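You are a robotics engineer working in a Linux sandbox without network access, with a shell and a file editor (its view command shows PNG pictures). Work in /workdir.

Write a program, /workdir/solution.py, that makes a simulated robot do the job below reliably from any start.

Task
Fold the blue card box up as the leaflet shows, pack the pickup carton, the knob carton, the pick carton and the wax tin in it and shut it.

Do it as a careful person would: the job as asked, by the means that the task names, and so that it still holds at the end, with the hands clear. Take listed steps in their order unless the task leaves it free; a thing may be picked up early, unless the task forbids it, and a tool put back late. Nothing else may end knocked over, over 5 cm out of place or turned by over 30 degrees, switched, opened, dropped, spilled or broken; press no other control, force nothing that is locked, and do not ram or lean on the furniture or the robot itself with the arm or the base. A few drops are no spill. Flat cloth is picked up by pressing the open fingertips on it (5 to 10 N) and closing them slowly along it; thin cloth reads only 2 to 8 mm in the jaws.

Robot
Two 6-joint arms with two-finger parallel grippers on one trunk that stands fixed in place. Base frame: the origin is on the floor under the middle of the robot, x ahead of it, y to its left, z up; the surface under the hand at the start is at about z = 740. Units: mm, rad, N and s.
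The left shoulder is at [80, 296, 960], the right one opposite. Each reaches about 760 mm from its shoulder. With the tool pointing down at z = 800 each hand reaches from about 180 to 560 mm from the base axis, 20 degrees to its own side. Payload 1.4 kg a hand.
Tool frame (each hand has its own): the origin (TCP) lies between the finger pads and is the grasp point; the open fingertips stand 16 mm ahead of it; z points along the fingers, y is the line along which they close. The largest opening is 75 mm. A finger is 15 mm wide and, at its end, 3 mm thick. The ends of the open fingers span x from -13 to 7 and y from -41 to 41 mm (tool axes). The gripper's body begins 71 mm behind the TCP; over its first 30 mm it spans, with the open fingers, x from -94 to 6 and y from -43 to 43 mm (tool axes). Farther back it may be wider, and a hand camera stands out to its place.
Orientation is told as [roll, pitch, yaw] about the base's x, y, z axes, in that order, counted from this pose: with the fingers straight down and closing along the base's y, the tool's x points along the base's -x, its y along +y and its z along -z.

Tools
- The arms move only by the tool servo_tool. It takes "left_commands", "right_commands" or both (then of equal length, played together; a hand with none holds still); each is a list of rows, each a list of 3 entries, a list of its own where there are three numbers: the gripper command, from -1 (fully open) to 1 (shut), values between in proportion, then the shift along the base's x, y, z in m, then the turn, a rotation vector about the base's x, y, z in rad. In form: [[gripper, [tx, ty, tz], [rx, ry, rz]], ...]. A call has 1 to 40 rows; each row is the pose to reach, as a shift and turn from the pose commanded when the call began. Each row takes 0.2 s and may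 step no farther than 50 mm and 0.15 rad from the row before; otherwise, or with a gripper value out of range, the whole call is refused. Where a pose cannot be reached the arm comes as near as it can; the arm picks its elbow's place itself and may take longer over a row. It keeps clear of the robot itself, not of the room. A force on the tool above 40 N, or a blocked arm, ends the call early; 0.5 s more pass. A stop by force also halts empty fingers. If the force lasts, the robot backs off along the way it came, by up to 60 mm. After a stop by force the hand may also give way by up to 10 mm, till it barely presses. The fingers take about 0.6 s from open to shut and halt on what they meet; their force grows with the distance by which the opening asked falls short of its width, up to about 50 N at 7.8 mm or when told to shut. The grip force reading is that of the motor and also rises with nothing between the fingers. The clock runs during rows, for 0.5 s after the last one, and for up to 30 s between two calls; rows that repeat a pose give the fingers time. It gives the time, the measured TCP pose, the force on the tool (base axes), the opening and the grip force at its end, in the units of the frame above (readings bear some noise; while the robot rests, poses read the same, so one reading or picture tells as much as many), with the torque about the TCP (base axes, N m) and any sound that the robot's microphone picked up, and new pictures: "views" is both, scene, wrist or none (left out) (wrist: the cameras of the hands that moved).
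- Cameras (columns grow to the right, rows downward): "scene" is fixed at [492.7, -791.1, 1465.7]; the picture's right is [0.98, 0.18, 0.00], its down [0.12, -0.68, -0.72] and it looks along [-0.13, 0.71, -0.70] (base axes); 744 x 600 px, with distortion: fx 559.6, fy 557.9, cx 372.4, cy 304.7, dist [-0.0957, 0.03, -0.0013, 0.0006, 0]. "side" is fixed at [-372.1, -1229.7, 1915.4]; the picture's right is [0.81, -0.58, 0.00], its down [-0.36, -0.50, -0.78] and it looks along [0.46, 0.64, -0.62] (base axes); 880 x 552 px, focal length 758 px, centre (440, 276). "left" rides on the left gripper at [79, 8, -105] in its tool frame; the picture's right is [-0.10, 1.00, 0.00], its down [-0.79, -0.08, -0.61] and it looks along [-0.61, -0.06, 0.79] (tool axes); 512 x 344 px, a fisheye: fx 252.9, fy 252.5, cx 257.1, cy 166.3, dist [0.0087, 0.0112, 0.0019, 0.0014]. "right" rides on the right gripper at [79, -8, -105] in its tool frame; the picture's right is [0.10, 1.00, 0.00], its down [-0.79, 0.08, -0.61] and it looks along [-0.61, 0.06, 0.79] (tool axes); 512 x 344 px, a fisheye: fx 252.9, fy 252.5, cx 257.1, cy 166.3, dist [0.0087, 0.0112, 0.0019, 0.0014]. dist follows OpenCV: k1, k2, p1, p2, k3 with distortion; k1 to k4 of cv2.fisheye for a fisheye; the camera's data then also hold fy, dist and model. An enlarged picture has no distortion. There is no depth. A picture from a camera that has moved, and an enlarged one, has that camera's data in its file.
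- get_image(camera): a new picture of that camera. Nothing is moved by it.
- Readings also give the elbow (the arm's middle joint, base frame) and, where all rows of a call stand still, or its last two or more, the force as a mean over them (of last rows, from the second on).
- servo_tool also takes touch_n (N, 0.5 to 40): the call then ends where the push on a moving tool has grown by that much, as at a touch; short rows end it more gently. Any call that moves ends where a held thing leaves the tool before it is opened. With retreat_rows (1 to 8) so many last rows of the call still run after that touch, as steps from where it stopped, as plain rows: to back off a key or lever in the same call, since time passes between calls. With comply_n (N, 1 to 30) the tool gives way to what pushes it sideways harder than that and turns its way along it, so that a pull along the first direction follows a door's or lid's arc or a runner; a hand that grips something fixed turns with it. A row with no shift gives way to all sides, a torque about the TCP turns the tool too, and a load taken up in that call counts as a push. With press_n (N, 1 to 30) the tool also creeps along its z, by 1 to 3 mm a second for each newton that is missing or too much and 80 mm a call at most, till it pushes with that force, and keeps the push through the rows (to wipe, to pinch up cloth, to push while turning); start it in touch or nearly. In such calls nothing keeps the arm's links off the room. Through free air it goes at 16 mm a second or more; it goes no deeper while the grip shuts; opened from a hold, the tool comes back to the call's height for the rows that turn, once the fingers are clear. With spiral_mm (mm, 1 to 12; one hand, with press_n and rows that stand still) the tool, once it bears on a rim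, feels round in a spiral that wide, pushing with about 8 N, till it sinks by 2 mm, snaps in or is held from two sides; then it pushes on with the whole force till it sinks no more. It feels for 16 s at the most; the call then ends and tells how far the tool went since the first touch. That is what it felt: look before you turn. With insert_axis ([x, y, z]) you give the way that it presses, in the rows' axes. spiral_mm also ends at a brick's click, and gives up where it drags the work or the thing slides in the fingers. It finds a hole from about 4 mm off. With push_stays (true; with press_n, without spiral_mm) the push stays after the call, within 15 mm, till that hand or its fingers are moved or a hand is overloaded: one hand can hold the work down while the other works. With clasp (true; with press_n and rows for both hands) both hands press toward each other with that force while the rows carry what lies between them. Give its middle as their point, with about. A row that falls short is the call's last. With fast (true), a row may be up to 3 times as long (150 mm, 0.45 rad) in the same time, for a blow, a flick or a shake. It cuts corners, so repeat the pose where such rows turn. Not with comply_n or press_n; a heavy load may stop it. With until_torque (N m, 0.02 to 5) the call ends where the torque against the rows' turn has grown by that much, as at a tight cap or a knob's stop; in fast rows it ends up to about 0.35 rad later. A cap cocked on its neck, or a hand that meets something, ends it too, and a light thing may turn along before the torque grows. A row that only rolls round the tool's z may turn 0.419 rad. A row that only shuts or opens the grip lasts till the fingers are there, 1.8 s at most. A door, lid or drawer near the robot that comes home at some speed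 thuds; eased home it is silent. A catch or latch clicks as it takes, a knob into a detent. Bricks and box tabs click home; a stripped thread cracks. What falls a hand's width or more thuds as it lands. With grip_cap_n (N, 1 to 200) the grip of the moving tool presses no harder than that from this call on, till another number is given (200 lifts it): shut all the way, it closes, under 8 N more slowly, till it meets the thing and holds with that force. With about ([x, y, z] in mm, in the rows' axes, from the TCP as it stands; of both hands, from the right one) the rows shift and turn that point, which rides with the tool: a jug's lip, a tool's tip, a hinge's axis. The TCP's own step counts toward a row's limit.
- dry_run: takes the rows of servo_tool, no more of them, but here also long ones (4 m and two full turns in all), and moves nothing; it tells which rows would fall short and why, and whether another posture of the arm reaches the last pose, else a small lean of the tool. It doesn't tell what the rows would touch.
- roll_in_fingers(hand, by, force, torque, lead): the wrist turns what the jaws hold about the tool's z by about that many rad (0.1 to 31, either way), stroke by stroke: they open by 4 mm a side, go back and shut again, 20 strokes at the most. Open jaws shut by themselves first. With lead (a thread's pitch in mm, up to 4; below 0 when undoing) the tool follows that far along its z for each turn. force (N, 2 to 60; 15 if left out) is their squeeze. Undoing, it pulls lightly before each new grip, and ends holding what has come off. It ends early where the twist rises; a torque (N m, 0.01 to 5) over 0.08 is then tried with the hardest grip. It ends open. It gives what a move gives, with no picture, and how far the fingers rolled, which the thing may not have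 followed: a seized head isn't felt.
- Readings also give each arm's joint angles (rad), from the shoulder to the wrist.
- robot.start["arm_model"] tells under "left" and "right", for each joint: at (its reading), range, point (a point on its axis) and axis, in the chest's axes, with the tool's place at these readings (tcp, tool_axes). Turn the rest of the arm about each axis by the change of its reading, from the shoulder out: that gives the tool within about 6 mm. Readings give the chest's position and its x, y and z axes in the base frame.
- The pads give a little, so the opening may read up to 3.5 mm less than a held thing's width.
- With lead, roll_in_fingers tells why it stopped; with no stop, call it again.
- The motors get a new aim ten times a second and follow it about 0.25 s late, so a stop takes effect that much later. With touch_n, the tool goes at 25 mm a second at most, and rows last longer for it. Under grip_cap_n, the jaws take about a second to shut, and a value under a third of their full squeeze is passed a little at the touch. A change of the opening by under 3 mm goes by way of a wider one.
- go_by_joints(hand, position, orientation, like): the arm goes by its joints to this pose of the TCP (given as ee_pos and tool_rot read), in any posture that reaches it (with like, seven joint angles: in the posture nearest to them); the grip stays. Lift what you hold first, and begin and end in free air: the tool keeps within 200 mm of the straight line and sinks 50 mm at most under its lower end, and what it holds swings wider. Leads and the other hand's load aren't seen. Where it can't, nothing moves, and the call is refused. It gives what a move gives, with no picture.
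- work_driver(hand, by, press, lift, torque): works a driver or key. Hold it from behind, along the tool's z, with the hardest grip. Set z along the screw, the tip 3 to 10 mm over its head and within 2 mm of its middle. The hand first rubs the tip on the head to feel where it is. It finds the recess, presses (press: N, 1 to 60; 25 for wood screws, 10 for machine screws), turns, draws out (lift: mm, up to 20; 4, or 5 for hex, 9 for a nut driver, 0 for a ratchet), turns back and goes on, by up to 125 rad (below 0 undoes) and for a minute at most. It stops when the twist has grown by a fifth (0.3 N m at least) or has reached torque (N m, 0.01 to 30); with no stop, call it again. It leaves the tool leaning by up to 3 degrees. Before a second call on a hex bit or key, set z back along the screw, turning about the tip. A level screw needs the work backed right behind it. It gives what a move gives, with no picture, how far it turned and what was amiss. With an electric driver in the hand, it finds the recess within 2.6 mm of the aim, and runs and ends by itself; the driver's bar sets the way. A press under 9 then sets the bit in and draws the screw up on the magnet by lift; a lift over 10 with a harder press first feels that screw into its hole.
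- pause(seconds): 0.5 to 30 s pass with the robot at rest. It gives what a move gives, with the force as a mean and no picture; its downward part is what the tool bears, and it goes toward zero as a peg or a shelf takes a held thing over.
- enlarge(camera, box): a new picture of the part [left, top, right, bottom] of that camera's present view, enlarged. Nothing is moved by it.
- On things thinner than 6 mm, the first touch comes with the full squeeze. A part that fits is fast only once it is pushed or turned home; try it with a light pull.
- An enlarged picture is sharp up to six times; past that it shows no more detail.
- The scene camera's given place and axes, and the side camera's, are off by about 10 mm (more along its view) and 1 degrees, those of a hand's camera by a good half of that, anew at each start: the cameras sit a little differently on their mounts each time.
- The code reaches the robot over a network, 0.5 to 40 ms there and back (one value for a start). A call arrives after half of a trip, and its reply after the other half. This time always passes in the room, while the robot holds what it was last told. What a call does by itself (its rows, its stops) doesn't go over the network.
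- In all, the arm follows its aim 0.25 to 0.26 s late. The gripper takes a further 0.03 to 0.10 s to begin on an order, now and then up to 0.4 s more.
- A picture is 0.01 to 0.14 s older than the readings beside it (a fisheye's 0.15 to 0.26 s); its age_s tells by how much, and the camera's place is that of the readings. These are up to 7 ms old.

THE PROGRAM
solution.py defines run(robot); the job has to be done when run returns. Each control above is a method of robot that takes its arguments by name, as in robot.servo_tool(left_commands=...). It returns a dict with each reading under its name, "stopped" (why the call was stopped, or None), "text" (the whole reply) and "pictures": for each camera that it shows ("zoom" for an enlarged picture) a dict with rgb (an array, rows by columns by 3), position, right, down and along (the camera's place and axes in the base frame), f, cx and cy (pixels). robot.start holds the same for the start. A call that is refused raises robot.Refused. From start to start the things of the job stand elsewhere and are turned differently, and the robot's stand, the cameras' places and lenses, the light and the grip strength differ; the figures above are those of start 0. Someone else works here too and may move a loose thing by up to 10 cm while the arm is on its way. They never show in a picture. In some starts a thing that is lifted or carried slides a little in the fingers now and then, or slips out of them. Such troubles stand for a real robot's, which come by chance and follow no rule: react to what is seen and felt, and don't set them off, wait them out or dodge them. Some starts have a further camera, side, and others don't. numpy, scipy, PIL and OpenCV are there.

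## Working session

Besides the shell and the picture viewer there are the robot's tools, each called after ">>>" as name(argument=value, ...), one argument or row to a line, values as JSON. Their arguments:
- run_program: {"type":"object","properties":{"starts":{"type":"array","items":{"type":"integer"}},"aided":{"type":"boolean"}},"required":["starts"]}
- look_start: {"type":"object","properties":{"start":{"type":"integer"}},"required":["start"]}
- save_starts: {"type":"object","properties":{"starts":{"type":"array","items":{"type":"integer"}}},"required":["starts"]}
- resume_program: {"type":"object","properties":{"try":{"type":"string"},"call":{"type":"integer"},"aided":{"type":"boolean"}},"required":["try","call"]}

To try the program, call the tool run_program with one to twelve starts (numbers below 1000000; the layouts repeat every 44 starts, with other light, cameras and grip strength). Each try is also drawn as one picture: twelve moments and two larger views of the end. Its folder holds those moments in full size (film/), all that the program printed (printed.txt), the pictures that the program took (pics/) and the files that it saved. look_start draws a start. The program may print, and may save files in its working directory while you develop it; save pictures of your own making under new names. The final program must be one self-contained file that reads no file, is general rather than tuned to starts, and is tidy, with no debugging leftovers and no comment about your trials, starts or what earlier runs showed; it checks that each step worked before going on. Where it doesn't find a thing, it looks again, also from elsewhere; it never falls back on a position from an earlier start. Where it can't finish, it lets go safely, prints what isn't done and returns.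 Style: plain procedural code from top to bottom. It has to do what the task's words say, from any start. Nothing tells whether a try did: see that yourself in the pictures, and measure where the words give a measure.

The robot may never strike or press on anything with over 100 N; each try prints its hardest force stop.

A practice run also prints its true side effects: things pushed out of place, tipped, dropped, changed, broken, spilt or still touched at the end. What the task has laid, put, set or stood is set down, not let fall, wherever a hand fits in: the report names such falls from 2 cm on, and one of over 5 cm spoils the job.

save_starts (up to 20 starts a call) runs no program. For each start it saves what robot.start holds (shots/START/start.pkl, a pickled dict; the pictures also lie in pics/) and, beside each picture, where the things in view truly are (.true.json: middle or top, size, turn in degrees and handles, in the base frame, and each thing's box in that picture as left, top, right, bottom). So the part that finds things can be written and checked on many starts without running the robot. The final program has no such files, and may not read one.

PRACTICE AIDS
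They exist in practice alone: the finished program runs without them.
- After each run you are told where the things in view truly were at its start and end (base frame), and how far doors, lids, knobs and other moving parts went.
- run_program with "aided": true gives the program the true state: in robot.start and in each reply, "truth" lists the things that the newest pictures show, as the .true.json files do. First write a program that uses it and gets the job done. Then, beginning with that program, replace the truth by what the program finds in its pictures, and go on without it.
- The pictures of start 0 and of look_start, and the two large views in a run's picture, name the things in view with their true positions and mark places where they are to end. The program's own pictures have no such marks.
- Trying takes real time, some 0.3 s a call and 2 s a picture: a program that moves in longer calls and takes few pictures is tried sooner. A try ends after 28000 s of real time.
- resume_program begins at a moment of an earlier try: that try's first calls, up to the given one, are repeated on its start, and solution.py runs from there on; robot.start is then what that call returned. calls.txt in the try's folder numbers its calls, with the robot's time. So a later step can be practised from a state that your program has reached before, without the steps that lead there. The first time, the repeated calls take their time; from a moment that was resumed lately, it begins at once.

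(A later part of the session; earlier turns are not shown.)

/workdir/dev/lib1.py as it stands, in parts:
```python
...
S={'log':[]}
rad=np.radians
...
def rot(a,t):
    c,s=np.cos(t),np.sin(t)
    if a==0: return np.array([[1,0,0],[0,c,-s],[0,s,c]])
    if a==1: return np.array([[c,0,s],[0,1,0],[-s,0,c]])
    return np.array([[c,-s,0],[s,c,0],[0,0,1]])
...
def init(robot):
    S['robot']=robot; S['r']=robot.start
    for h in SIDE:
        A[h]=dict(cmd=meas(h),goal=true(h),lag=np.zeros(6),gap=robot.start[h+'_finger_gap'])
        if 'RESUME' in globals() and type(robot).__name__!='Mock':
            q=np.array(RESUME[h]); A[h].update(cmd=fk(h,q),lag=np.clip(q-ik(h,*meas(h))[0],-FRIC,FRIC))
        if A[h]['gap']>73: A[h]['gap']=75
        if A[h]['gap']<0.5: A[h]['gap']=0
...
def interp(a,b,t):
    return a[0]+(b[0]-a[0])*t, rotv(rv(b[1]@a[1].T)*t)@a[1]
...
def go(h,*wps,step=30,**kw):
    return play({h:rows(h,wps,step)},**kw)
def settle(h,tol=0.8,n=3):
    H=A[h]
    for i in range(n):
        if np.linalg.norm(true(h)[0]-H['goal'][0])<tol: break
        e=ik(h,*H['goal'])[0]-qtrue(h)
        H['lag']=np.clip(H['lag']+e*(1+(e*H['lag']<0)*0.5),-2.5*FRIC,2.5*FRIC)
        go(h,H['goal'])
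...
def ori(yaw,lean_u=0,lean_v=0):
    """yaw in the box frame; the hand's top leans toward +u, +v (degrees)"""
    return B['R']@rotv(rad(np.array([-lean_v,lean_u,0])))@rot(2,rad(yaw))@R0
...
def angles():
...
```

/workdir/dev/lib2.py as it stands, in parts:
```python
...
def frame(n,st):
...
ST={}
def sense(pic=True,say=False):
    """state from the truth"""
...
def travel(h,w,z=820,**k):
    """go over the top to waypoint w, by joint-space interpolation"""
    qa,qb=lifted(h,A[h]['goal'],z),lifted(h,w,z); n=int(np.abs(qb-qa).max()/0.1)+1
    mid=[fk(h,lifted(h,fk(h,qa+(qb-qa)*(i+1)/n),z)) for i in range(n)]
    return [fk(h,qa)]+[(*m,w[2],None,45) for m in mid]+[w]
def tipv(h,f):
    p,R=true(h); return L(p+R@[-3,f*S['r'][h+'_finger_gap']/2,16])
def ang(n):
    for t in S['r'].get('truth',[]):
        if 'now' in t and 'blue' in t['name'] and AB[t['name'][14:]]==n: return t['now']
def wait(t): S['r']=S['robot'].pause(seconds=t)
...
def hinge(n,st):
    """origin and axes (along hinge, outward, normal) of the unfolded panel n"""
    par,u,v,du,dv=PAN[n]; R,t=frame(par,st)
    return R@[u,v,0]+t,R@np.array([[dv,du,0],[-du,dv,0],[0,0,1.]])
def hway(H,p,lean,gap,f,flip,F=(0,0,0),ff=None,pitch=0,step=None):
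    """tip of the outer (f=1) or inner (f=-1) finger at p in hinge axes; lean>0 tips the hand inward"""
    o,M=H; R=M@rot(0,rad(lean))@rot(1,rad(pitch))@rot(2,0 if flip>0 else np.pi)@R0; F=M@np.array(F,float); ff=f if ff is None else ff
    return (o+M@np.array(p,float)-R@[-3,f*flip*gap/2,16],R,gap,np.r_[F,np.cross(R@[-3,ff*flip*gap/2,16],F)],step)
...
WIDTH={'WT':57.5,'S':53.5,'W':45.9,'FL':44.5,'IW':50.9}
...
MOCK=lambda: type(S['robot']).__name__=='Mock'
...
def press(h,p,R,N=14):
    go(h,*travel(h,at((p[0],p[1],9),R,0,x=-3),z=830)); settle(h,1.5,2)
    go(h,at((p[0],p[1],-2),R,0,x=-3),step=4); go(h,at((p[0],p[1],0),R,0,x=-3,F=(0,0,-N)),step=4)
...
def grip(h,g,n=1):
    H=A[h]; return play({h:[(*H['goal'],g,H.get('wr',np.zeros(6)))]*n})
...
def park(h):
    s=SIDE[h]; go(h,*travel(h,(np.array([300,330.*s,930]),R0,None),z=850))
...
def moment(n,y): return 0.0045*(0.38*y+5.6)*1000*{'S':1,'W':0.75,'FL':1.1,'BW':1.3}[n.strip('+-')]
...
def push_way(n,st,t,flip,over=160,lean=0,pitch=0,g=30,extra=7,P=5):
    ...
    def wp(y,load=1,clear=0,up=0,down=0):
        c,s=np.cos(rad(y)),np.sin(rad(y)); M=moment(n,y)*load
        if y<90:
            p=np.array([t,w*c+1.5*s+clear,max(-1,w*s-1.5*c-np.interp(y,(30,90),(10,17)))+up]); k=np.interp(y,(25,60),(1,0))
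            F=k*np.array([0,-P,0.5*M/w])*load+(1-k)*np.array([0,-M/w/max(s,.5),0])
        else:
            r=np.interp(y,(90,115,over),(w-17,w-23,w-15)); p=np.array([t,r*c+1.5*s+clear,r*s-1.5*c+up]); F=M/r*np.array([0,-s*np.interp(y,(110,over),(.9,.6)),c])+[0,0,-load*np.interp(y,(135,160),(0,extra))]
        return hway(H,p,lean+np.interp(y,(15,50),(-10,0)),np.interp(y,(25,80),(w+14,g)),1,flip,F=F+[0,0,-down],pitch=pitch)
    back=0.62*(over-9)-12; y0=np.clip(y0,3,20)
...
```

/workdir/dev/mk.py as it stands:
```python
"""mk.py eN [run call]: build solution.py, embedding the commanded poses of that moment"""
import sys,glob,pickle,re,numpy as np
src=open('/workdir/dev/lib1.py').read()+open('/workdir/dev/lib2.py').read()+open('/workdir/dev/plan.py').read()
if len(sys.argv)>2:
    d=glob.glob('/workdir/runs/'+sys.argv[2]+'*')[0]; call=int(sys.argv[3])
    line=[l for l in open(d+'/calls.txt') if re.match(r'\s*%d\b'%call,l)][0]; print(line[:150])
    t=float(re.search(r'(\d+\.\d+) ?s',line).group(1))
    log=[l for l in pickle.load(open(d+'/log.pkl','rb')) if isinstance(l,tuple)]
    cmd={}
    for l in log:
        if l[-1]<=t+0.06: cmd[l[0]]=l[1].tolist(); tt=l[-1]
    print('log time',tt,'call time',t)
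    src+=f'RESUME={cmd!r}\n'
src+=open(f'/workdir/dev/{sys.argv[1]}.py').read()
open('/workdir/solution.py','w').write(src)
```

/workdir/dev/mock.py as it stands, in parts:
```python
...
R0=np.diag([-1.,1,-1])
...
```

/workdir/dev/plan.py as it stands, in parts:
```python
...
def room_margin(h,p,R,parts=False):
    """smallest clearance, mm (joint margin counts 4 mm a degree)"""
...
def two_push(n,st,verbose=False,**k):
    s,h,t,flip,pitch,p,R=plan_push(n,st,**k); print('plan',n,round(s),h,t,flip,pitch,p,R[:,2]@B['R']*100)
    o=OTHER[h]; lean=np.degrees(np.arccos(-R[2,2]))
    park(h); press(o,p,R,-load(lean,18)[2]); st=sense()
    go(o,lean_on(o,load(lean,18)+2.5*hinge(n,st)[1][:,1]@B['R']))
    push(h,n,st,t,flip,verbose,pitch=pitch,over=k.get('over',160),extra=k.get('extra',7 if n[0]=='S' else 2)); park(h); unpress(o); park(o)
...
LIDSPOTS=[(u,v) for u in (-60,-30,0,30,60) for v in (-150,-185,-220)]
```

```bash
cd /workdir; python3 - <<'EOF'
s=open('dev/lib2.py').read()
s=s.replace("w*s-1.5*c-np.interp(y,(30,90),(10,17)))+up]); k=np.interp(y,(25,60),(1,0))","w*s-1.5*c-np.interp(y,(20,45,70,90),(11,7,8,15)))+up]); k=np.interp(y,(25,60),(1,0))")
s=s.replace("F=k*np.array([0,-P,0.5*M/w])*load+(1-k)*np.array([0,-M/w/max(s,.5),0])","F=k*np.array([0,-P,0.7*M/w])*load+(1-k)*np.array([0,-M/w*s,M/w*c])")
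s=s.replace("lean+np.interp(y,(15,50),(-10,0))","lean+np.interp(y,(45,80),(-8,0))")
open('dev/lib2.py','w').write(s)
EOF
cat > dev/e20.py <<'EOF'
def run(robot):
    init(robot); h='right'; st=sense(False)
    if MOCK(): ST.update(x=385,y=4,th=0); park('right'); park('left')
    ST.update({'FW':90,'WT':88,'IW':92,'FE+':90,'FE-':90,'S+':90,'S-':90,'BE+':57,'BE-':74,'W+':93,'FL':102,'W-':21}); st=sense(say=True)
    two_push('W-',st,True,spots=LIDSPOTS,ts=(-203,-210),over=156); st=sense()
EOF
c=$(tail -1 runs/069_start0/calls.txt | cut -d' ' -f1); python3 dev/mk.py e20 069 $c; python3 dev/mock.py | grep -E 'plan|mock|tight|LIMIT|Error'
```

```text
360 667.8 s enlarge

log time 667.8 call time 667.8
plan W- 15 right -210 -1 -15 (0, -150) [ -0.  -46.9 -88.3]
mock ok 29 calls 49 s
tight (call: arms, body) {}
```

>>> resume_program(
  try="069_start0",
  call=360,
  aided=true,
)

```text
start 0: the program ran to its end; ended at 720 s after 32 calls; force stops 0; side effects: none; picture: runs/070_start0/film.png
truly, at the start (base frame, mm): blue card box middle [354.0, -99.0, 741.0], turned -155.0 degrees; pickup carton middle [388.0, 181.0, 753.0], turned -76.0 degrees; blue card box inside top [355.0, -100.0, 743.0], turned -155.0 degrees; knob carton middle [244.0, 146.0, 752.0], turned -35.0 degrees; pick carton middle [293.0, 256.0, 749.0], turned 123.0 degrees; wax tin middle [518.0, 220.0, 749.0], turned 92.0 degrees; blue card box right front ear middle [192.0, -56.0, 741.0], turned to -0.0 degrees (shut 90.0, open 0.0); blue card box right side middle [238.0, -153.0, 741.0], turned to -0.0 degrees (shut 90.0, open 0.0); blue card box front wall middle [308.0, -1.0, 741.0], turned to -0.0 degrees (shut 90.0, open 0.0); blue card box wall top middle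 [295.0, 26.0, 741.0], turned to 0.0 degrees (shut 90.0, open 0.0); new roller middle [338.0, 360.0, 758.0], turned -70.0 degrees; blue card box inner wall middle [283.0, 53.0, 741.0], turned to 0.0 degrees (shut 90.0, open 0.0); blue card box right back ear middle [284.0, -250.0, 741.0], turned to 0.0 degrees (shut 90.0, open 0.0); blue card box back wall middle [400.0, -196.0, 741.0], turned to -0.0 degrees (shut 90.0, open 0.0); crank middle [353.0, 485.0, 805.0], turned -90.0 degrees; blue card box left front ear middle [424.0, 53.0, 741.0], turned to -0.0 degrees (shut 90.0, open 0.0)
truly, at the end (base frame, mm): blue card box middle [384.0, 2.0, 742.0], turned -178.0 degrees; pickup carton middle [388.0, 181.0, 753.0], turned -76.0 degrees; blue card box inside top [384.0, 1.0, 743.0], turned -178.0 degrees; knob carton middle [244.0, 146.0, 752.0], turned -35.0 degrees; pick carton middle [293.0, 256.0, 749.0], turned 123.0 degrees; wax tin middle [518.0, 220.0, 749.0], turned 92.0 degrees; new roller middle [338.0, 360.0, 758.0], turned -70.0 degrees; blue card box lid flap middle [394.0, -281.0, 763.0], turned to 101.5 degrees (shut 90.0, open 0.0); crank middle [353.0, 485.0, 805.0], turned -90.0 degrees; blue card box right lid wing middle [276.0, -216.0, 750.0], turned to 24.9 degrees (shut 90.0, open 0.0); red thumb nut middle [353.0, 520.0, 813.0], turned -90.0 degrees; small black nut middle [376.0, 487.0, 779.0], turned -90.0 degrees; white spacer middle [353.0, 520.0, 802.0], turned -93.0 degrees; brass guide roller middle [376.0, 487.0, 767.0], turned -90.0 degrees; blue card box lid middle [392.0, -209.0, 741.0], turned to 0.1 degrees (shut 90.0, open 0.0); rusty roller middle [353.0, 520.0, 778.0], turned -90.0 degrees
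truly, parts that move: blue card box right front ear turns from 90 (shut) to 0 (open) degrees: -0 at the start, -0 to -0 on the way, -0 at the end; blue card box right side turns from 90 (shut) to 0 (open) degrees: -0 at the start, -0 to 89.6 on the way, 89.5 at the end; blue card box front wall turns from 90 (shut) to 0 (open) degrees: -0 at the start, -0 to -0 on the way, -0 at the end; blue card box wall top turns from 90 (shut) to 0 (open) degrees: 0 at the start, 0 to 93 on the way, 92.8 at the end; blue card box inner wall turns from 90 (shut) to 0 (open) degrees: 0 at the start, 0 to 86.5 on the way, 86.5 at the end; blue card box right back ear turns from 90 (shut) to 0 (open) degrees: 0 at the start, 0 to 74.4 on the way, 74.1 at the end; blue card box back wall turns from 90 (shut) to 0 (open) degrees: -0 at the start, -0.1 to 0.1 on the way, -0.1 at the end; blue card box left front ear turns from 90 (shut) to 0 (open) degrees: -0 at the start, -0 to -0 on the way, -0 at the end
ST x=385 y=2 FL=102 W-=22 FW=90 WT=88 IW=92 FE+=90 FE-=90 S+=90 S-=90 BE+=57 BE-=74 W+=93
plan W- 15 right -210 -1 -15 (0, -150) [ -0.8 -46.9 -88.3]
2:g59.5 f0.4 l-7.3 o[45.6  3. ] i[-13.4  10.5] e21.3
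4:g60.1 f2.0 l-7.7 o[43.8  3.7] i[-15.8  11.6] e21.4
6:g60.1 f2.9 l-8.2 o[40.6  9.6] i[-18.9  18. ] e29.7
8:g57.1 f1.9 l-8.5 o[37.4 15. ] i[-19.1  23.4] e37.6
11:g44.2 f1.1 l-4.8 o[33.7 28.3] i[-10.3  31.9] e48.8
14:g32.1 f2.6 l3.2 o[30.3 32.2] i[-1.7 30.4] e53.5
17:g30.8 f4.9 l7.4 o[32.3 27.4] i[ 1.8 23.5] e48.0
20:g30.8 f5.2 l10.8 o[38.3 20.1] i[ 8.1 14.4] e36.2
24:g29.7 f0.8 l14.6 o[42.2 14.5] i[13.4  7.2] e28.4
over:g30.8 f5.3 l14.2 o[38.7 15.8] i[8.8 8.4] e29.7
done | box[-1.  0.  2.] 1 t0 BE-74.1 BE+57.2 W-25.0 W+93.4 FL101.5 S-89.5 S+89.5 IW86.4
```

```bash
cd /workdir; cat >> dev/lib2.py <<'EOF'
def push_way(n,st,t,flip,over=160,lean=0,pitch=0,g=30,extra=7,P=5):
    H=hinge(n,st); w=WIDTH[n.strip('+-')]; y0=np.clip(st.get(n,0),3,70); d=np.clip(w*np.sin(rad(y0))-2,4,13)
    def wp(y,load=1,clear=0,up=0):
        c,s=np.cos(rad(y)),np.sin(rad(y)); M=moment(n,y)*load
        if y<90:
            p=np.array([t,w*c+1.5*s+clear,w*s-1.5*c-np.interp(y,(75,90),(d,d+2))+up]); k=np.interp(y,(30,75),(1,0))
            F=k*np.array([0,-P,0.5*M/w])*load+(1-k)*np.array([0,-1.3*M/w,0])
        else:
            r=np.interp(y,(90,120,over),(w-d-2,w-21,w-15)); p=np.array([t,r*c+1.5*s+clear,r*s-1.5*c+up]); F=M/r*np.array([0,-s*np.interp(y,(100,over),(1,.6)),c])+[0,0,-load*np.interp(y,(135,160),(0,extra))]
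        return hway(H,p,lean+np.interp(y,(60,90),(-8,0)),np.interp(y,(25,80),(w+14,g)),1,flip,F=F,pitch=pitch)
    back=0.62*(over-9)-12
    return ([wp(y0,0,9,60),wp(y0,0,9,4)],[wp(y0,0,8),wp(y0,0,0),wp(y0,.5),wp(y0)]+[wp(y) for y in np.linspace(y0,over,21)[1:]],
            [wp(y,0) for y in np.linspace(over,back,7)[1:]]+[wp(back,0,0,45)])
EOF
sed -i "s/'W-':21/'W-':25/" dev/e20.py
c=$(tail -1 runs/069_start0/calls.txt | cut -d' ' -f1); python3 dev/mk.py e20 069 $c; python3 dev/mock.py | grep -E 'plan|mock|tight|LIMIT|Error'
```

```text
360 667.8 s enlarge

log time 667.8 call time 667.8
plan W- 15 right -210 -1 -15 (0, -150) [ -0.  -46.9 -88.3]
mock ok 29 calls 48 s
tight (call: arms, body) {}
```

>>> resume_program(
  try="069_start0",
  call=360,
  aided=true,
)

```text
start 0: the program ran to its end; ended at 717 s after 29 calls; force stops 0; side effects: none; picture: runs/071_start0/film.png
truly, at the start (base frame, mm): blue card box middle [354.0, -99.0, 741.0], turned -155.0 degrees; pickup carton middle [388.0, 181.0, 753.0], turned -76.0 degrees; blue card box inside top [355.0, -100.0, 743.0], turned -155.0 degrees; knob carton middle [244.0, 146.0, 752.0], turned -35.0 degrees; pick carton middle [293.0, 256.0, 749.0], turned 123.0 degrees; wax tin middle [518.0, 220.0, 749.0], turned 92.0 degrees; blue card box right front ear middle [192.0, -56.0, 741.0], turned to -0.0 degrees (shut 90.0, open 0.0); blue card box right side middle [238.0, -153.0, 741.0], turned to -0.0 degrees (shut 90.0, open 0.0); blue card box front wall middle [308.0, -1.0, 741.0], turned to -0.0 degrees (shut 90.0, open 0.0); blue card box wall top middle [295.0, 26.0, 741.0], turned to 0.0 degrees (shut 90.0, open 0.0); new roller middle [338.0, 360.0, 758.0],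 turned -70.0 degrees; blue card box inner wall middle [283.0, 53.0, 741.0], turned to 0.0 degrees (shut 90.0, open 0.0); blue card box right back ear middle [284.0, -250.0, 741.0], turned to 0.0 degrees (shut 90.0, open 0.0); blue card box back wall middle [400.0, -196.0, 741.0], turned to -0.0 degrees (shut 90.0, open 0.0); crank middle [353.0, 485.0, 805.0], turned -90.0 degrees; blue card box left front ear middle [424.0, 53.0, 741.0], turned to -0.0 degrees (shut 90.0, open 0.0)
truly, at the end (base frame, mm): blue card box middle [385.0, 2.0, 742.0], turned -179.0 degrees; pickup carton middle [388.0, 181.0, 753.0], turned -76.0 degrees; blue card box inside top [385.0, 1.0, 743.0], turned -179.0 degrees; knob carton middle [244.0, 146.0, 752.0], turned -35.0 degrees; pick carton middle [293.0, 256.0, 749.0], turned 123.0 degrees; wax tin middle [518.0, 220.0, 749.0], turned 92.0 degrees; new roller middle [338.0, 360.0, 758.0], turned -70.0 degrees; blue card box lid flap middle [390.0, -280.0, 763.0], turned to 102.4 degrees (shut 90.0, open 0.0); blue card box right lid wing middle [292.0, -214.0, 762.0], turned to 90.7 degrees (shut 90.0, open 0.0); crank middle [353.0, 485.0, 805.0], turned -90.0 degrees; red thumb nut middle [353.0, 520.0, 813.0], turned -90.0 degrees; small black nut middle [376.0, 487.0, 779.0], turned -90.0 degrees; white spacer middle [353.0, 520.0, 802.0], turned -93.0 degrees; brass guide roller middle [376.0, 487.0, 767.0], turned -90.0 degrees; blue card box lid middle [388.0, -209.0, 741.0], turned to 0.1 degrees (shut 90.0, open 0.0); rusty roller middle [353.0, 520.0, 778.0], turned -90.0 degrees
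truly, parts that move: blue card box right front ear turns from 90 (shut) to 0 (open) degrees: -0 at the start, -0 to -0 on the way, -0 at the end; blue card box right side turns from 90 (shut) to 0 (open) degrees: -0 at the start, -0 to 89.5 on the way, 89.5 at the end; blue card box front wall turns from 90 (shut) to 0 (open) degrees: -0 at the start, -0 to -0 on the way, -0 at the end; blue card box wall top turns from 90 (shut) to 0 (open) degrees: 0 at the start, 0 to 92.8 on the way, 92.8 at the end; blue card box inner wall turns from 90 (shut) to 0 (open) degrees: 0 at the start, 0 to 86.5 on the way, 86.5 at the end; blue card box right back ear turns from 90 (shut) to 0 (open) degrees: 0 at the start, 0 to 74.1 on the way, 74.1 at the end; blue card box back wall turns from 90 (shut) to 0 (open) degrees: -0 at the start, -0.1 to -0 on the way, -0.1 at the end; blue card box left front ear turns from 90 (shut) to 0 (open) degrees: -0 at the start, -0 to -0 on the way, -0 at the end
ST x=385 y=2 FL=102 W-=22 FW=90 WT=88 IW=92 FE+=90 FE-=90 S+=90 S-=90 BE+=57 BE-=74 W+=93
plan W- 15 right -210 -1 -15 (0, -150) [ -0.8 -46.9 -88.3]
2:g59.7 f0.4 l-7.2 o[45.8  1.4] i[-13.5   8.9] e21.3
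4:g60.1 f2.7 l-7.4 o[43.5  1.9] i[-16.1   9.6] e21.7
6:g55.2 f2.3 l-8.3 o[37.3 12.7] i[-17.4  20.6] e37.3
8:g48.0 f2.4 l-8.6 o[29.7 20.1] i[-17.7  27.2] e51.5
11:g37.0 f2.1 l-5.7 o[18.6 28.8] i[-18.2  32.4] e70.1
14:g30.3 f1.9 l-0.1 o[ 3.3 31.2] i[-27.   31.2] e91.2
17:g30.3 f2.1 l-1.3 o[-15.   26.5] i[-45.3  27.1] e124.2
20:g30.1 f1.5 l-1.4 o[-21.6  20. ] i[-51.7  20.7] e140.5
24:g30.0 f0.8 l0.1 o[-27.6   8.6] i[-57.6   8.5] e163.2
over:g30.1 f0.9 l0.2 o[-27.2  13.1] i[-57.3  13. ] e156.8
done | W-90.7 BE-74.1 BE+57.2 W+93.4 FL102.4 S-89.5 S+89.5 IW86.4
```

```bash
cd /workdir; cat >> dev/lib2.py <<'EOF'
def flap_grip(st,flip,gap,r=22,u=0,F=(0,0,0)):
    Q,t=frame('FL',st); z=Q[:,1]; y=flip*Q[:,2]; R=np.c_[np.cross(y,z),y,z]
    return (Q@[u,-287.5-r,0]+t-R@[-3,0,16],R,gap,np.r_[F,np.cross(R@[-3,0,16],F)])
def lid_tip(st,flip,F=0,clear=0,u=0,d=22):
    e=st['BW']+st['LID']; Rb=rot(2,rad(st['th'])); Q,t=frame('LID',st)
    R=Rb@rot(0,rad(np.interp(e,(60,120,180),(15,10,0))))@rot(2,0 if flip>0 else np.pi)@R0
    up=-R[:,2] if e<75 else None
    if e<95:
        ridge=Q@[u,-287.5,0]+t; k=np.interp(e,(20,95),(2.1,1.5)); fwd=np.cross(-R[:,2],Rb[:,0])
        tip=ridge+R[:,2]*d-fwd*(k+3.5+.18*d*np.interp(e,(80,95),(1,0))+clear)
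    else: tip=Q@[u,-287.5+d,-1.5-clear-3.5*abs(np.sin(rad(e+5)))]+t
    f=Q[:,2]*F+Rb[:,1]*F*np.interp(e,(20,70),(1.5,0))
    return (tip-R@[-3,0,16],R,0,np.r_[f,np.cross(R@[-3,0,16],f)])
EOF
cat > dev/e23.py <<'EOF'
def run(robot):
    init(robot); h='right'; st=sense(False)
    if MOCK(): ST.update(x=385,y=2,th=1); park('right'); park('left')
    ST.update({'FW':90,'WT':88,'IW':92,'FE+':90,'FE-':90,'S+':90,'S-':90,'BE+':57,'BE-':74,'W+':93,'FL':102,'W-':91,'BW':0,'LID':0}); st=sense()
    def pr(i): sense(); print(i,tipv(h,0)[1:],np.round(S['r'][h+'_wrist_force'][1:]),*[f'{n}{ang(n)}' for n in ('BW','LID','FL','W+','W-','BE+','BE-')],angles()[:22] if 'box' in angles() else '')
    press('left',(0,10),ori(0,0,28),12)
    way=[{**st,'BW':b,'LID':b/8} for b in np.linspace(0,42,9)]
    flip=max((1,-1),key=lambda f:min(room_margin(h,*flap_grip(s,f,0)[:2])[0] for s in way))
    go(h,*travel(h,flap_grip(st,flip,30,r=75),z=830),flap_grip(st,flip,30)); settle(h,1.5,2); grip(h,0,5); pr('pinch')
    go(h,*[flap_grip(s,flip,0,F=frame('LID',s)[0][:,2]*1.2) for s in way[1:]],step=12); wait(2); pr('up')
    back=[{**st,'BW':b,'LID':1} for b in (35,28,22)]
    go(h,*[flap_grip(s,flip,0) for s in back],step=12); grip(h,30,3); go(h,flap_grip(back[-1],flip,30,r=75)); grip(h,0,3); pr('free'); st=sense()
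    a=lid_tip(st,flip,0,12); go(h,*travel(h,(a[0]+[0,0,80],a[1],0),z=870),a); settle(h,2,1)
    K=np.array([(st['BW'],st['LID']),(45,14),(65,30),(78,45)])
    for i in range(3):
        go(h,*[lid_tip({**st,'BW':b,'LID':l},flip,1.3) for b,l in np.linspace(K[i],K[i+1],5)],step=15); pr(K[i+1])
    wait(2); go(h,*[lid_tip({**st,'BW':b,'LID':l},flip,0,c) for b,l,c in np.linspace((78,45,0),(42,20,15),6)],step=20); pr('back')
EOF
c=$(tail -1 runs/071_start0/calls.txt | cut -d' ' -f1); python3 dev/mk.py e23 071 $c; python3 dev/mock.py | grep -E 'plan|mock|tight|LIMIT|Error'
```

```text
389 717.3 s enlarge

log time 717.3 call time 717.3
LIMIT right [ 385.8 -213.9  890.3] [ 30.2  50.2  69.1  91.9 131.1  41.6] -0.07
mock FAILED at call 12
tight (call: arms, body) {}
```

```bash
cd /workdir; ls; ls dev; wc -l dev/*.py; cat dev/lib1.py
```

```text
dev
pics
runs
shots
solution.py
start0
camutil.py
coll.py
e1.py
e10.py
e11.py
e12.py
e13.py
e14.py
e15.py
e16.py
e17.py
e18.py
e19.py
e2.py
e20.py
e21.py
e22.py
e23.py
e3.py
e4.py
e5.py
e6.py
e7.py
e8.py
e9.py
flatfit.py
kin.py
lib0.py
lib1.py
lib2.py
mk.py
mock.py
mont.py
plan.py
spheres.pkl
   27 dev/camutil.py
   17 dev/coll.py
   19 dev/e1.py
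   18 dev/e10.py
   31 dev/e11.py
   20 dev/e12.py
    8 dev/e13.py
   20 dev/e14.py
   11 dev/e15.py
   18 dev/e16.py
   17 dev/e17.py
   13 dev/e18.py
    9 dev/e19.py
   22 dev/e2.py
    5 dev/e20.py
    7 dev/e21.py
   18 dev/e22.py
   17 dev/e23.py
   14 dev/e3.py
   28 dev/e4.py
   18 dev/e5.py
   10 dev/e6.py
   13 dev/e7.py
   16 dev/e8.py
    4 dev/e9.py
   51 dev/flatfit.py
   36 dev/kin.py
   78 dev/lib0.py
  198 dev/lib1.py
  227 dev/lib2.py
   15 dev/mk.py
   39 dev/mock.py
   25 dev/mont.py
  133 dev/plan.py
 1202 total
import numpy as np, cv2, pickle
from scipy.spatial.transform import Rotation as Rot
np.set_printoptions(precision=1,suppress=True,linewidth=150)
R0=np.diag([-1.,1,-1])
S={'log':[]}
rad=np.radians
def rotv(v): return Rot.from_rotvec(v).as_matrix()
def rv(R): return Rot.from_matrix(R).as_rotvec()
def rpy(r,p,y): return Rot.from_euler('xyz',[r,p,y]).as_matrix()@R0
def meas(h,r=None):
    r=r or S['r']
    return np.array(r[h+'_ee_pos'],float), rpy(*r[h+'_tool_rot'])
# kinematics; q has the six moving joints
Q_REF=np.array([0,0,np.pi/2,np.pi/2,np.pi/2,0])
Q_LO=np.array([-2.583,-1.535,0.035,-1.535,0.035,-2.059]); Q_HI=np.array([3.019,2.059,3.054,1.535,3.106,2.059])
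SIDE={'left':1,'right':-1}
def rot(a,t):
    c,s=np.cos(t),np.sin(t)
    if a==0: return np.array([[1,0,0],[0,c,-s],[0,s,c]])
    if a==1: return np.array([[c,0,s],[0,1,0],[-s,0,c]])
    return np.array([[c,-s,0],[s,c,0],[0,0,1]])
def fk(h,q,full=False):
    s=SIDE[h]; d=np.asarray(q)-Q_REF
    R1=rot(2,-s*d[0]); P1=np.array([60,300.*s,960]); P2=P1+R1@[20,0,0]
    R2=R1@rot(1,d[1]); P3=P2+R2@[0,0,264]
    R3=R2@rot(1,d[2]); P4=P3+R3@[245,0,60]
    R4=R3@rot(1,d[3]); P5=P4+R4@[0,0,-74]
    R5=R4@rot(0,s*d[4]); R6=R5@rot(2,s*d[5])
    p=P5+R6@[-44,0,-166.3]; R=R6@R0
    if not full: return p,R
    y=R1[:,1]
    return p,R,np.array([[0,0,-s],y,y,y,s*R4[:,0],s*R5[:,2]]),np.array([P1,P2,P3,P4,P5,P5])
def ik(h,p,R):
    """returns q and margin to the limits (rad; negative if out of reach)"""
    s=SIDE[h]; R6=R@R0; W=p+R6@[44,0,166.3]-[60,300.*s,960]
    az=np.arctan2(W[1],W[0]); M=rot(2,-az)@R6
    b=np.arcsin(np.clip(-M[1,2],-1,1)); a=np.arctan2(M[0,2],M[2,2]); c=np.arctan2(M[1,0],M[1,1])
    x=np.hypot(W[0],W[1])-20+74*np.sin(a); z=W[2]+74*np.cos(a)
    L1,L2=264,np.hypot(245,60); D=np.hypot(x,z)
    k=(D*D-L1*L1-L2*L2)/(2*L1*L2); e=np.arccos(np.clip(k,-1,1))
    q2=np.arctan2(x,z)-np.arctan2(L2*np.sin(e),L1+L2*np.cos(e)); d3=e-np.arctan2(245,60)
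    q=Q_REF+[-s*az,q2,d3,a-q2-d3,s*b,s*c]
    return q,min((q-Q_LO).min(),(Q_HI-q).min(),(1-k)*3)
def joints(h,r=None):
    return np.delete((r or S['r'])[h+'_joint angles'],2)
def jac(h,q):
    p,R,A,P=fk(h,q,True)
    return np.c_[np.cross(A,p-P),A].T
FRIC=rad([0.3,0.65,0.5,0.45,0.35,0.35])
DQ={'right':rad([0.56,-0.09,0.64,-0.46,1.45,0.07]),'left':rad([-0.47,0.35,0.13,-0.14,-1.19,-0.95])}
A={}
def qtrue(h): return ik(h,*meas(h))[0]+DQ[h]
def true(h): return fk(h,qtrue(h))
def init(robot):
    S['robot']=robot; S['r']=robot.start
    for h in SIDE:
        A[h]=dict(cmd=meas(h),goal=true(h),lag=np.zeros(6),gap=robot.start[h+'_finger_gap'])
        if 'RESUME' in globals() and type(robot).__name__!='Mock':
            q=np.array(RESUME[h]); A[h].update(cmd=fk(h,q),lag=np.clip(q-ik(h,*meas(h))[0],-FRIC,FRIC))
        if A[h]['gap']>73: A[h]['gap']=75
        if A[h]['gap']<0.5: A[h]['gap']=0
def G(gap): return float(np.clip(1-2*gap/75,-1,1))
def interp(a,b,t):
    return a[0]+(b[0]-a[0])*t, rotv(rv(b[1]@a[1].T)*t)@a[1]
KP=np.array([80,80,80,10,10,10.])
def rows(h,wps,step=30,astep=0.11):
    """waypoint: (p,R,gap,wrench,step); wrench = force (base) and torque about the TCP that the hand exerts"""
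    cur=A[h]['goal']; g=A[h]['gap']; f=A[h].get('wr',np.zeros(6)); out=[]
    for w in wps:
        w=list(w)+[None]*5
        p=np.array(w[0],float) if w[0] is not None else cur[0]; R=w[1] if w[1] is not None else cur[1]
        g1=w[2] if w[2] is not None else g
        f1=w[3] if w[3] is not None else np.zeros(6)
        st=w[4] or step
        n=max(1,int(np.ceil(max(np.linalg.norm(p-cur[0])/st,np.linalg.norm(rv(R@cur[1].T))/min(astep,st/60),abs(g1-g)/max(st*1.5,6.5),np.linalg.norm((f1-f)[:3])/3)-1e-6)))
        m=n if S.get('ramp') else max(1,min(n,int(abs(g1-g)/3.2)))
        out+=[(*interp(cur,(p,R),(i+1)/n),g+(g1-g)*np.ceil((i+1)/n*m-1e-9)/m,f+(f1-f)*(i+1)/n) for i in range(n)]
        cur=(p,R); g=g1; f=f1
    return out
def play(seq,**kw):
    n=max(len(v) for v in seq.values())
    seq={h:v+[v[-1]]*(n-len(v)) for h,v in seq.items()}
    last={h:A[h]['cmd'] for h in seq}; table=[]
    for i in range(n):
        new={}
        for h,v in seq.items():
            H=A[h]; p,R,g,f=v[i]; qp=ik(h,*H['goal'])[0]; q,m=ik(h,p,R)
            H['lag']=np.clip(H['lag']+1.5*(q-qp),np.minimum(-FRIC,H['lag']),np.maximum(FRIC,H['lag']))
            qc=q-DQ[h]+H['lag']+jac(h,q).T@f/1000/KP
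            m=min(m,(qc-Q_LO).min(),(Q_HI-qc).min())
            if m<-0.05: print('LIMIT',h,p,np.degrees(qc),round(m,2)); raise SystemExit
            new[h]=fk(h,np.clip(qc,Q_LO+0.006,Q_HI-0.006)); H.update(goal=(p,R),gap=g,wr=f)
        k=1+int(max(max(np.linalg.norm(new[h][0]-last[h][0])/48,np.linalg.norm(rv(new[h][1]@last[h][1].T))/0.14) for h in seq))
        table+=[{h:(*interp(last[h],new[h],(j+1)/k),A[h]['gap']) for h in seq} for j in range(k)]; last=new
    for tries in range(9):
        while table:
            first=table[0]
            k=1+int(max(max(np.linalg.norm(first[h][0]-A[h]['cmd'][0])/48.5,np.linalg.norm(rv(first[h][1]@A[h]['cmd'][1].T))/0.145) for h in seq))
            table=[{h:(*interp(A[h]['cmd'],first[h],j/k),first[h][2]) for h in seq} for j in range(1,k)]+table
            a={}
            for h in seq:
                p0,Q0=A[h]['cmd']; part=[t[h] for t in table[:40]]
                a[h+'_commands']=[[G(g),((p-p0)/1000).tolist(),rv(R@Q0.T).tolist()] for p,R,g in part]; A[h]['cmd']=part[-1][:2]
            r=S['robot'].servo_tool(**a,**kw); S['r']=r
            if r['stopped']:
                for h in SIDE:
                    if h not in seq and np.any(A[h].get('wr',0)):
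                        table=[{**t,h:(*A[h]['cmd'],A[h]['gap'])} for t in table]; seq={**seq,h:None}
                    A[h]['cmd']=meas(h)
            for h in SIDE: S['log'].append((h,ik(h,*A[h]['cmd'])[0],ik(h,*meas(h))[0],r[h+'_wrist_force'],r[h+'_ft_torque'],A[h].get('wr',np.zeros(6)),h in seq,r['time']))
            pickle.dump(S['log'],open('log.pkl','wb'))
            extra=[l for l in r['text'].split('\n') if not l.startswith(('time','left_','right_','chest','left joints','right joints','truth','stops so far'))]
            if extra: print('TEXT',' / '.join(extra)[:130])
            if r['stopped']: break
            table=table[40:]
        if not r['stopped']: return r
        if 'left the tool' not in r['stopped']: break
        table=table[int(r['stopped'].split('row ')[1].split()[0])-1:]
    for h in seq: A[h].update(goal=true(h),lag=np.zeros(6),wr=np.zeros(6))
    if not S.get('soft'): raise SystemExit
    return r
def go(h,*wps,step=30,**kw):
    return play({h:rows(h,wps,step)},**kw)
def settle(h,tol=0.8,n=3):
    H=A[h]
    for i in range(n):
        if np.linalg.norm(true(h)[0]-H['goal'][0])<tol: break
        e=ik(h,*H['goal'])[0]-qtrue(h)
        H['lag']=np.clip(H['lag']+e*(1+(e*H['lag']<0)*0.5),-2.5*FRIC,2.5*FRIC)
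        go(h,H['goal'])
B={'o':np.array([354,-98.7,740.]),'R':rot(2,rad(25.2))}
def setbox():
    for t in S['r']['truth']:
        if t['name']=='blue card box': B.update(o=np.array([*t['centre'][:2],740.]),R=rot(2,rad(t['yaw']+180)))
def W(*p): return B['o']+B['R']@np.array(p,float).ravel()
def L(p): return (p-B['o'])@B['R']
def ori(yaw,lean_u=0,lean_v=0):
    """yaw in the box frame; the hand's top leans toward +u, +v (degrees)"""
    return B['R']@rotv(rad(np.array([-lean_v,lean_u,0])))@rot(2,rad(yaw))@R0
def at(p,R,gap=0,f=0,x=0,F=(0,0,0),ff=None,step=None):
    """waypoint with the tip of finger f (-1, 0, 1) at box point p, pushing with F (box axes) at finger ff"""
    F=B['R']@np.array(F,float); ff=f if ff is None else ff
    return (W(p)-R@[x,f*gap/2,16],R,gap,np.r_[F,np.cross(R@[x,ff*gap/2,16],F)],step)
def show(h,tag=''):
    r=S['r']; p,R=true(h); c=A[h]['goal']
    g=r[h+'_finger_gap']
    tips=[L(p+R@[0,s*g/2,16]) for s in ((-1,1) if g>1 else (0,))]
    f=lambda a,n=1:'('+' '.join(f'{x:.{n}f}' for x in a)+')'
    print(tag,h[0],*map(f,tips),'e'+f((p-c[0])@B['R'],0),'g',g,r[h+'_finger_force'],'F'+f(-np.array(r[h+'_wrist_force'])@B['R'],0),angles())
def project(c,P):
    P=np.asarray(P,float)-c['position']
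    x,y,z=P@c['right'],P@c['down'],P@c['along']
    m=c.get('model')
    if m=='fisheye':
        r=np.hypot(x,y)+1e-9; t=np.arctan2(r,z); k=c['dist']
        d=t*(1+k[0]*t**2+k[1]*t**4+k[2]*t**6+k[3]*t**8)
        a,b=x/r*d,y/r*d
    else:
        a,b=x/z,y/z
        if m=='radial':
            k1,k2,p1,p2,k3=c['dist']; r2=a*a+b*b; s=1+k1*r2+k2*r2*r2+k3*r2**3
            a,b=a*s+2*p1*a*b+p2*(r2+2*a*a),b*s+p1*(r2+2*b*b)+2*p2*a*b
    return np.stack([c['f']*a+c['cx'],c.get('fy',c['f'])*b+c['cy']],-1)
def zoom(P,half,cam='scene'):
    S.setdefault('cams',{})
    if cam not in S['cams']: S['cams'][cam]=S['robot'].get_image(camera=cam)['pictures'][cam]
    c=S['cams'][cam]; q=project(c,P); s=half*c['f']/np.linalg.norm(np.array(P)-c['position'])
    H,Wd=c['rgb'].shape[:2]
    r=S['robot'].enlarge(camera=cam,box=[int(max(0,q[0]-s*Wd/H)),int(max(0,q[1]-s)),int(min(Wd,q[0]+s*Wd/H)),int(min(H,q[1]+s))])
    if 'truth' in r: S['r']['truth']=r['truth']
    return r
def keep(r):
    S['log'].append({k:v for k,v in r.items()}); pickle.dump(S['log'],open('log.pkl','wb'))
AB={'right side':'S-','left side':'S+','right front ear':'FE-','left front ear':'FE+','right back ear':'BE-','left back ear':'BE+','front wall':'FW','wall top':'WT','inner wall':'IW','back wall':'BW','lid':'LID','right lid wing':'W-','left lid wing':'W+','lid flap':'FL'}
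def angles():
    o=[]
    for t in S['r'].get('truth',[]):
        n=t['name']
        if n=='blue card box':
            d=L(np.array(t['centre'])); a=(t['yaw']+180-np.degrees(np.arctan2(B['R'][1,0],B['R'][0,0]))+180)%360-180
            if np.abs(d[:2]).max()>1.2 or d[2]>2.5 or abs(a)>0.9 or t['tilt']: o.insert(0,f"box{np.round(d)} {a:.0f} t{t['tilt']}")
        elif 'now' in t and 'blue' in n and abs(t["now"])>1.05: o.append(f"{AB[n[14:]]}{t['now']:.1f}")
    return '| '+' '.join(o)
def zh(h,f=0,half=45,cam=None,P=None):
    """enlarge the hand camera around a fingertip"""
    cam=cam or h
    c=dict(S['robot'].start['pictures'][cam]) if cam in S['robot'].start.get('pictures',{}) else S['robot'].get_image(camera=cam)['pictures'][cam]
    s=SIDE[cam]; p,R=true(cam)
    c.update(position=p+R@[79,8*s,-105],right=R@[-0.1*s,1,0],down=R@[-.79,-.08*s,-.61],along=R@[-.61,-.06*s,.79])
    if P is None:
        p,R=true(h); P=p+R@[0,f*S['r'][h+'_finger_gap']/2,16]
    q=project(c,P); s=half*c['f']/np.linalg.norm(P-c['position'])
    r=S['robot'].enlarge(camera=cam,box=[int(max(0,q[0]-s*1.49)),int(max(0,q[1]-s)),int(min(512,q[0]+s*1.49)),int(min(344,q[1]+s))])
    if 'truth' in r: S['r']['truth']=r['truth']
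    return r
def go2(left,right,step=30,**kw):
    a,b=rows('left',left,step),rows('right',right,step)
    return play({'left':a,'right':b},**kw)
```

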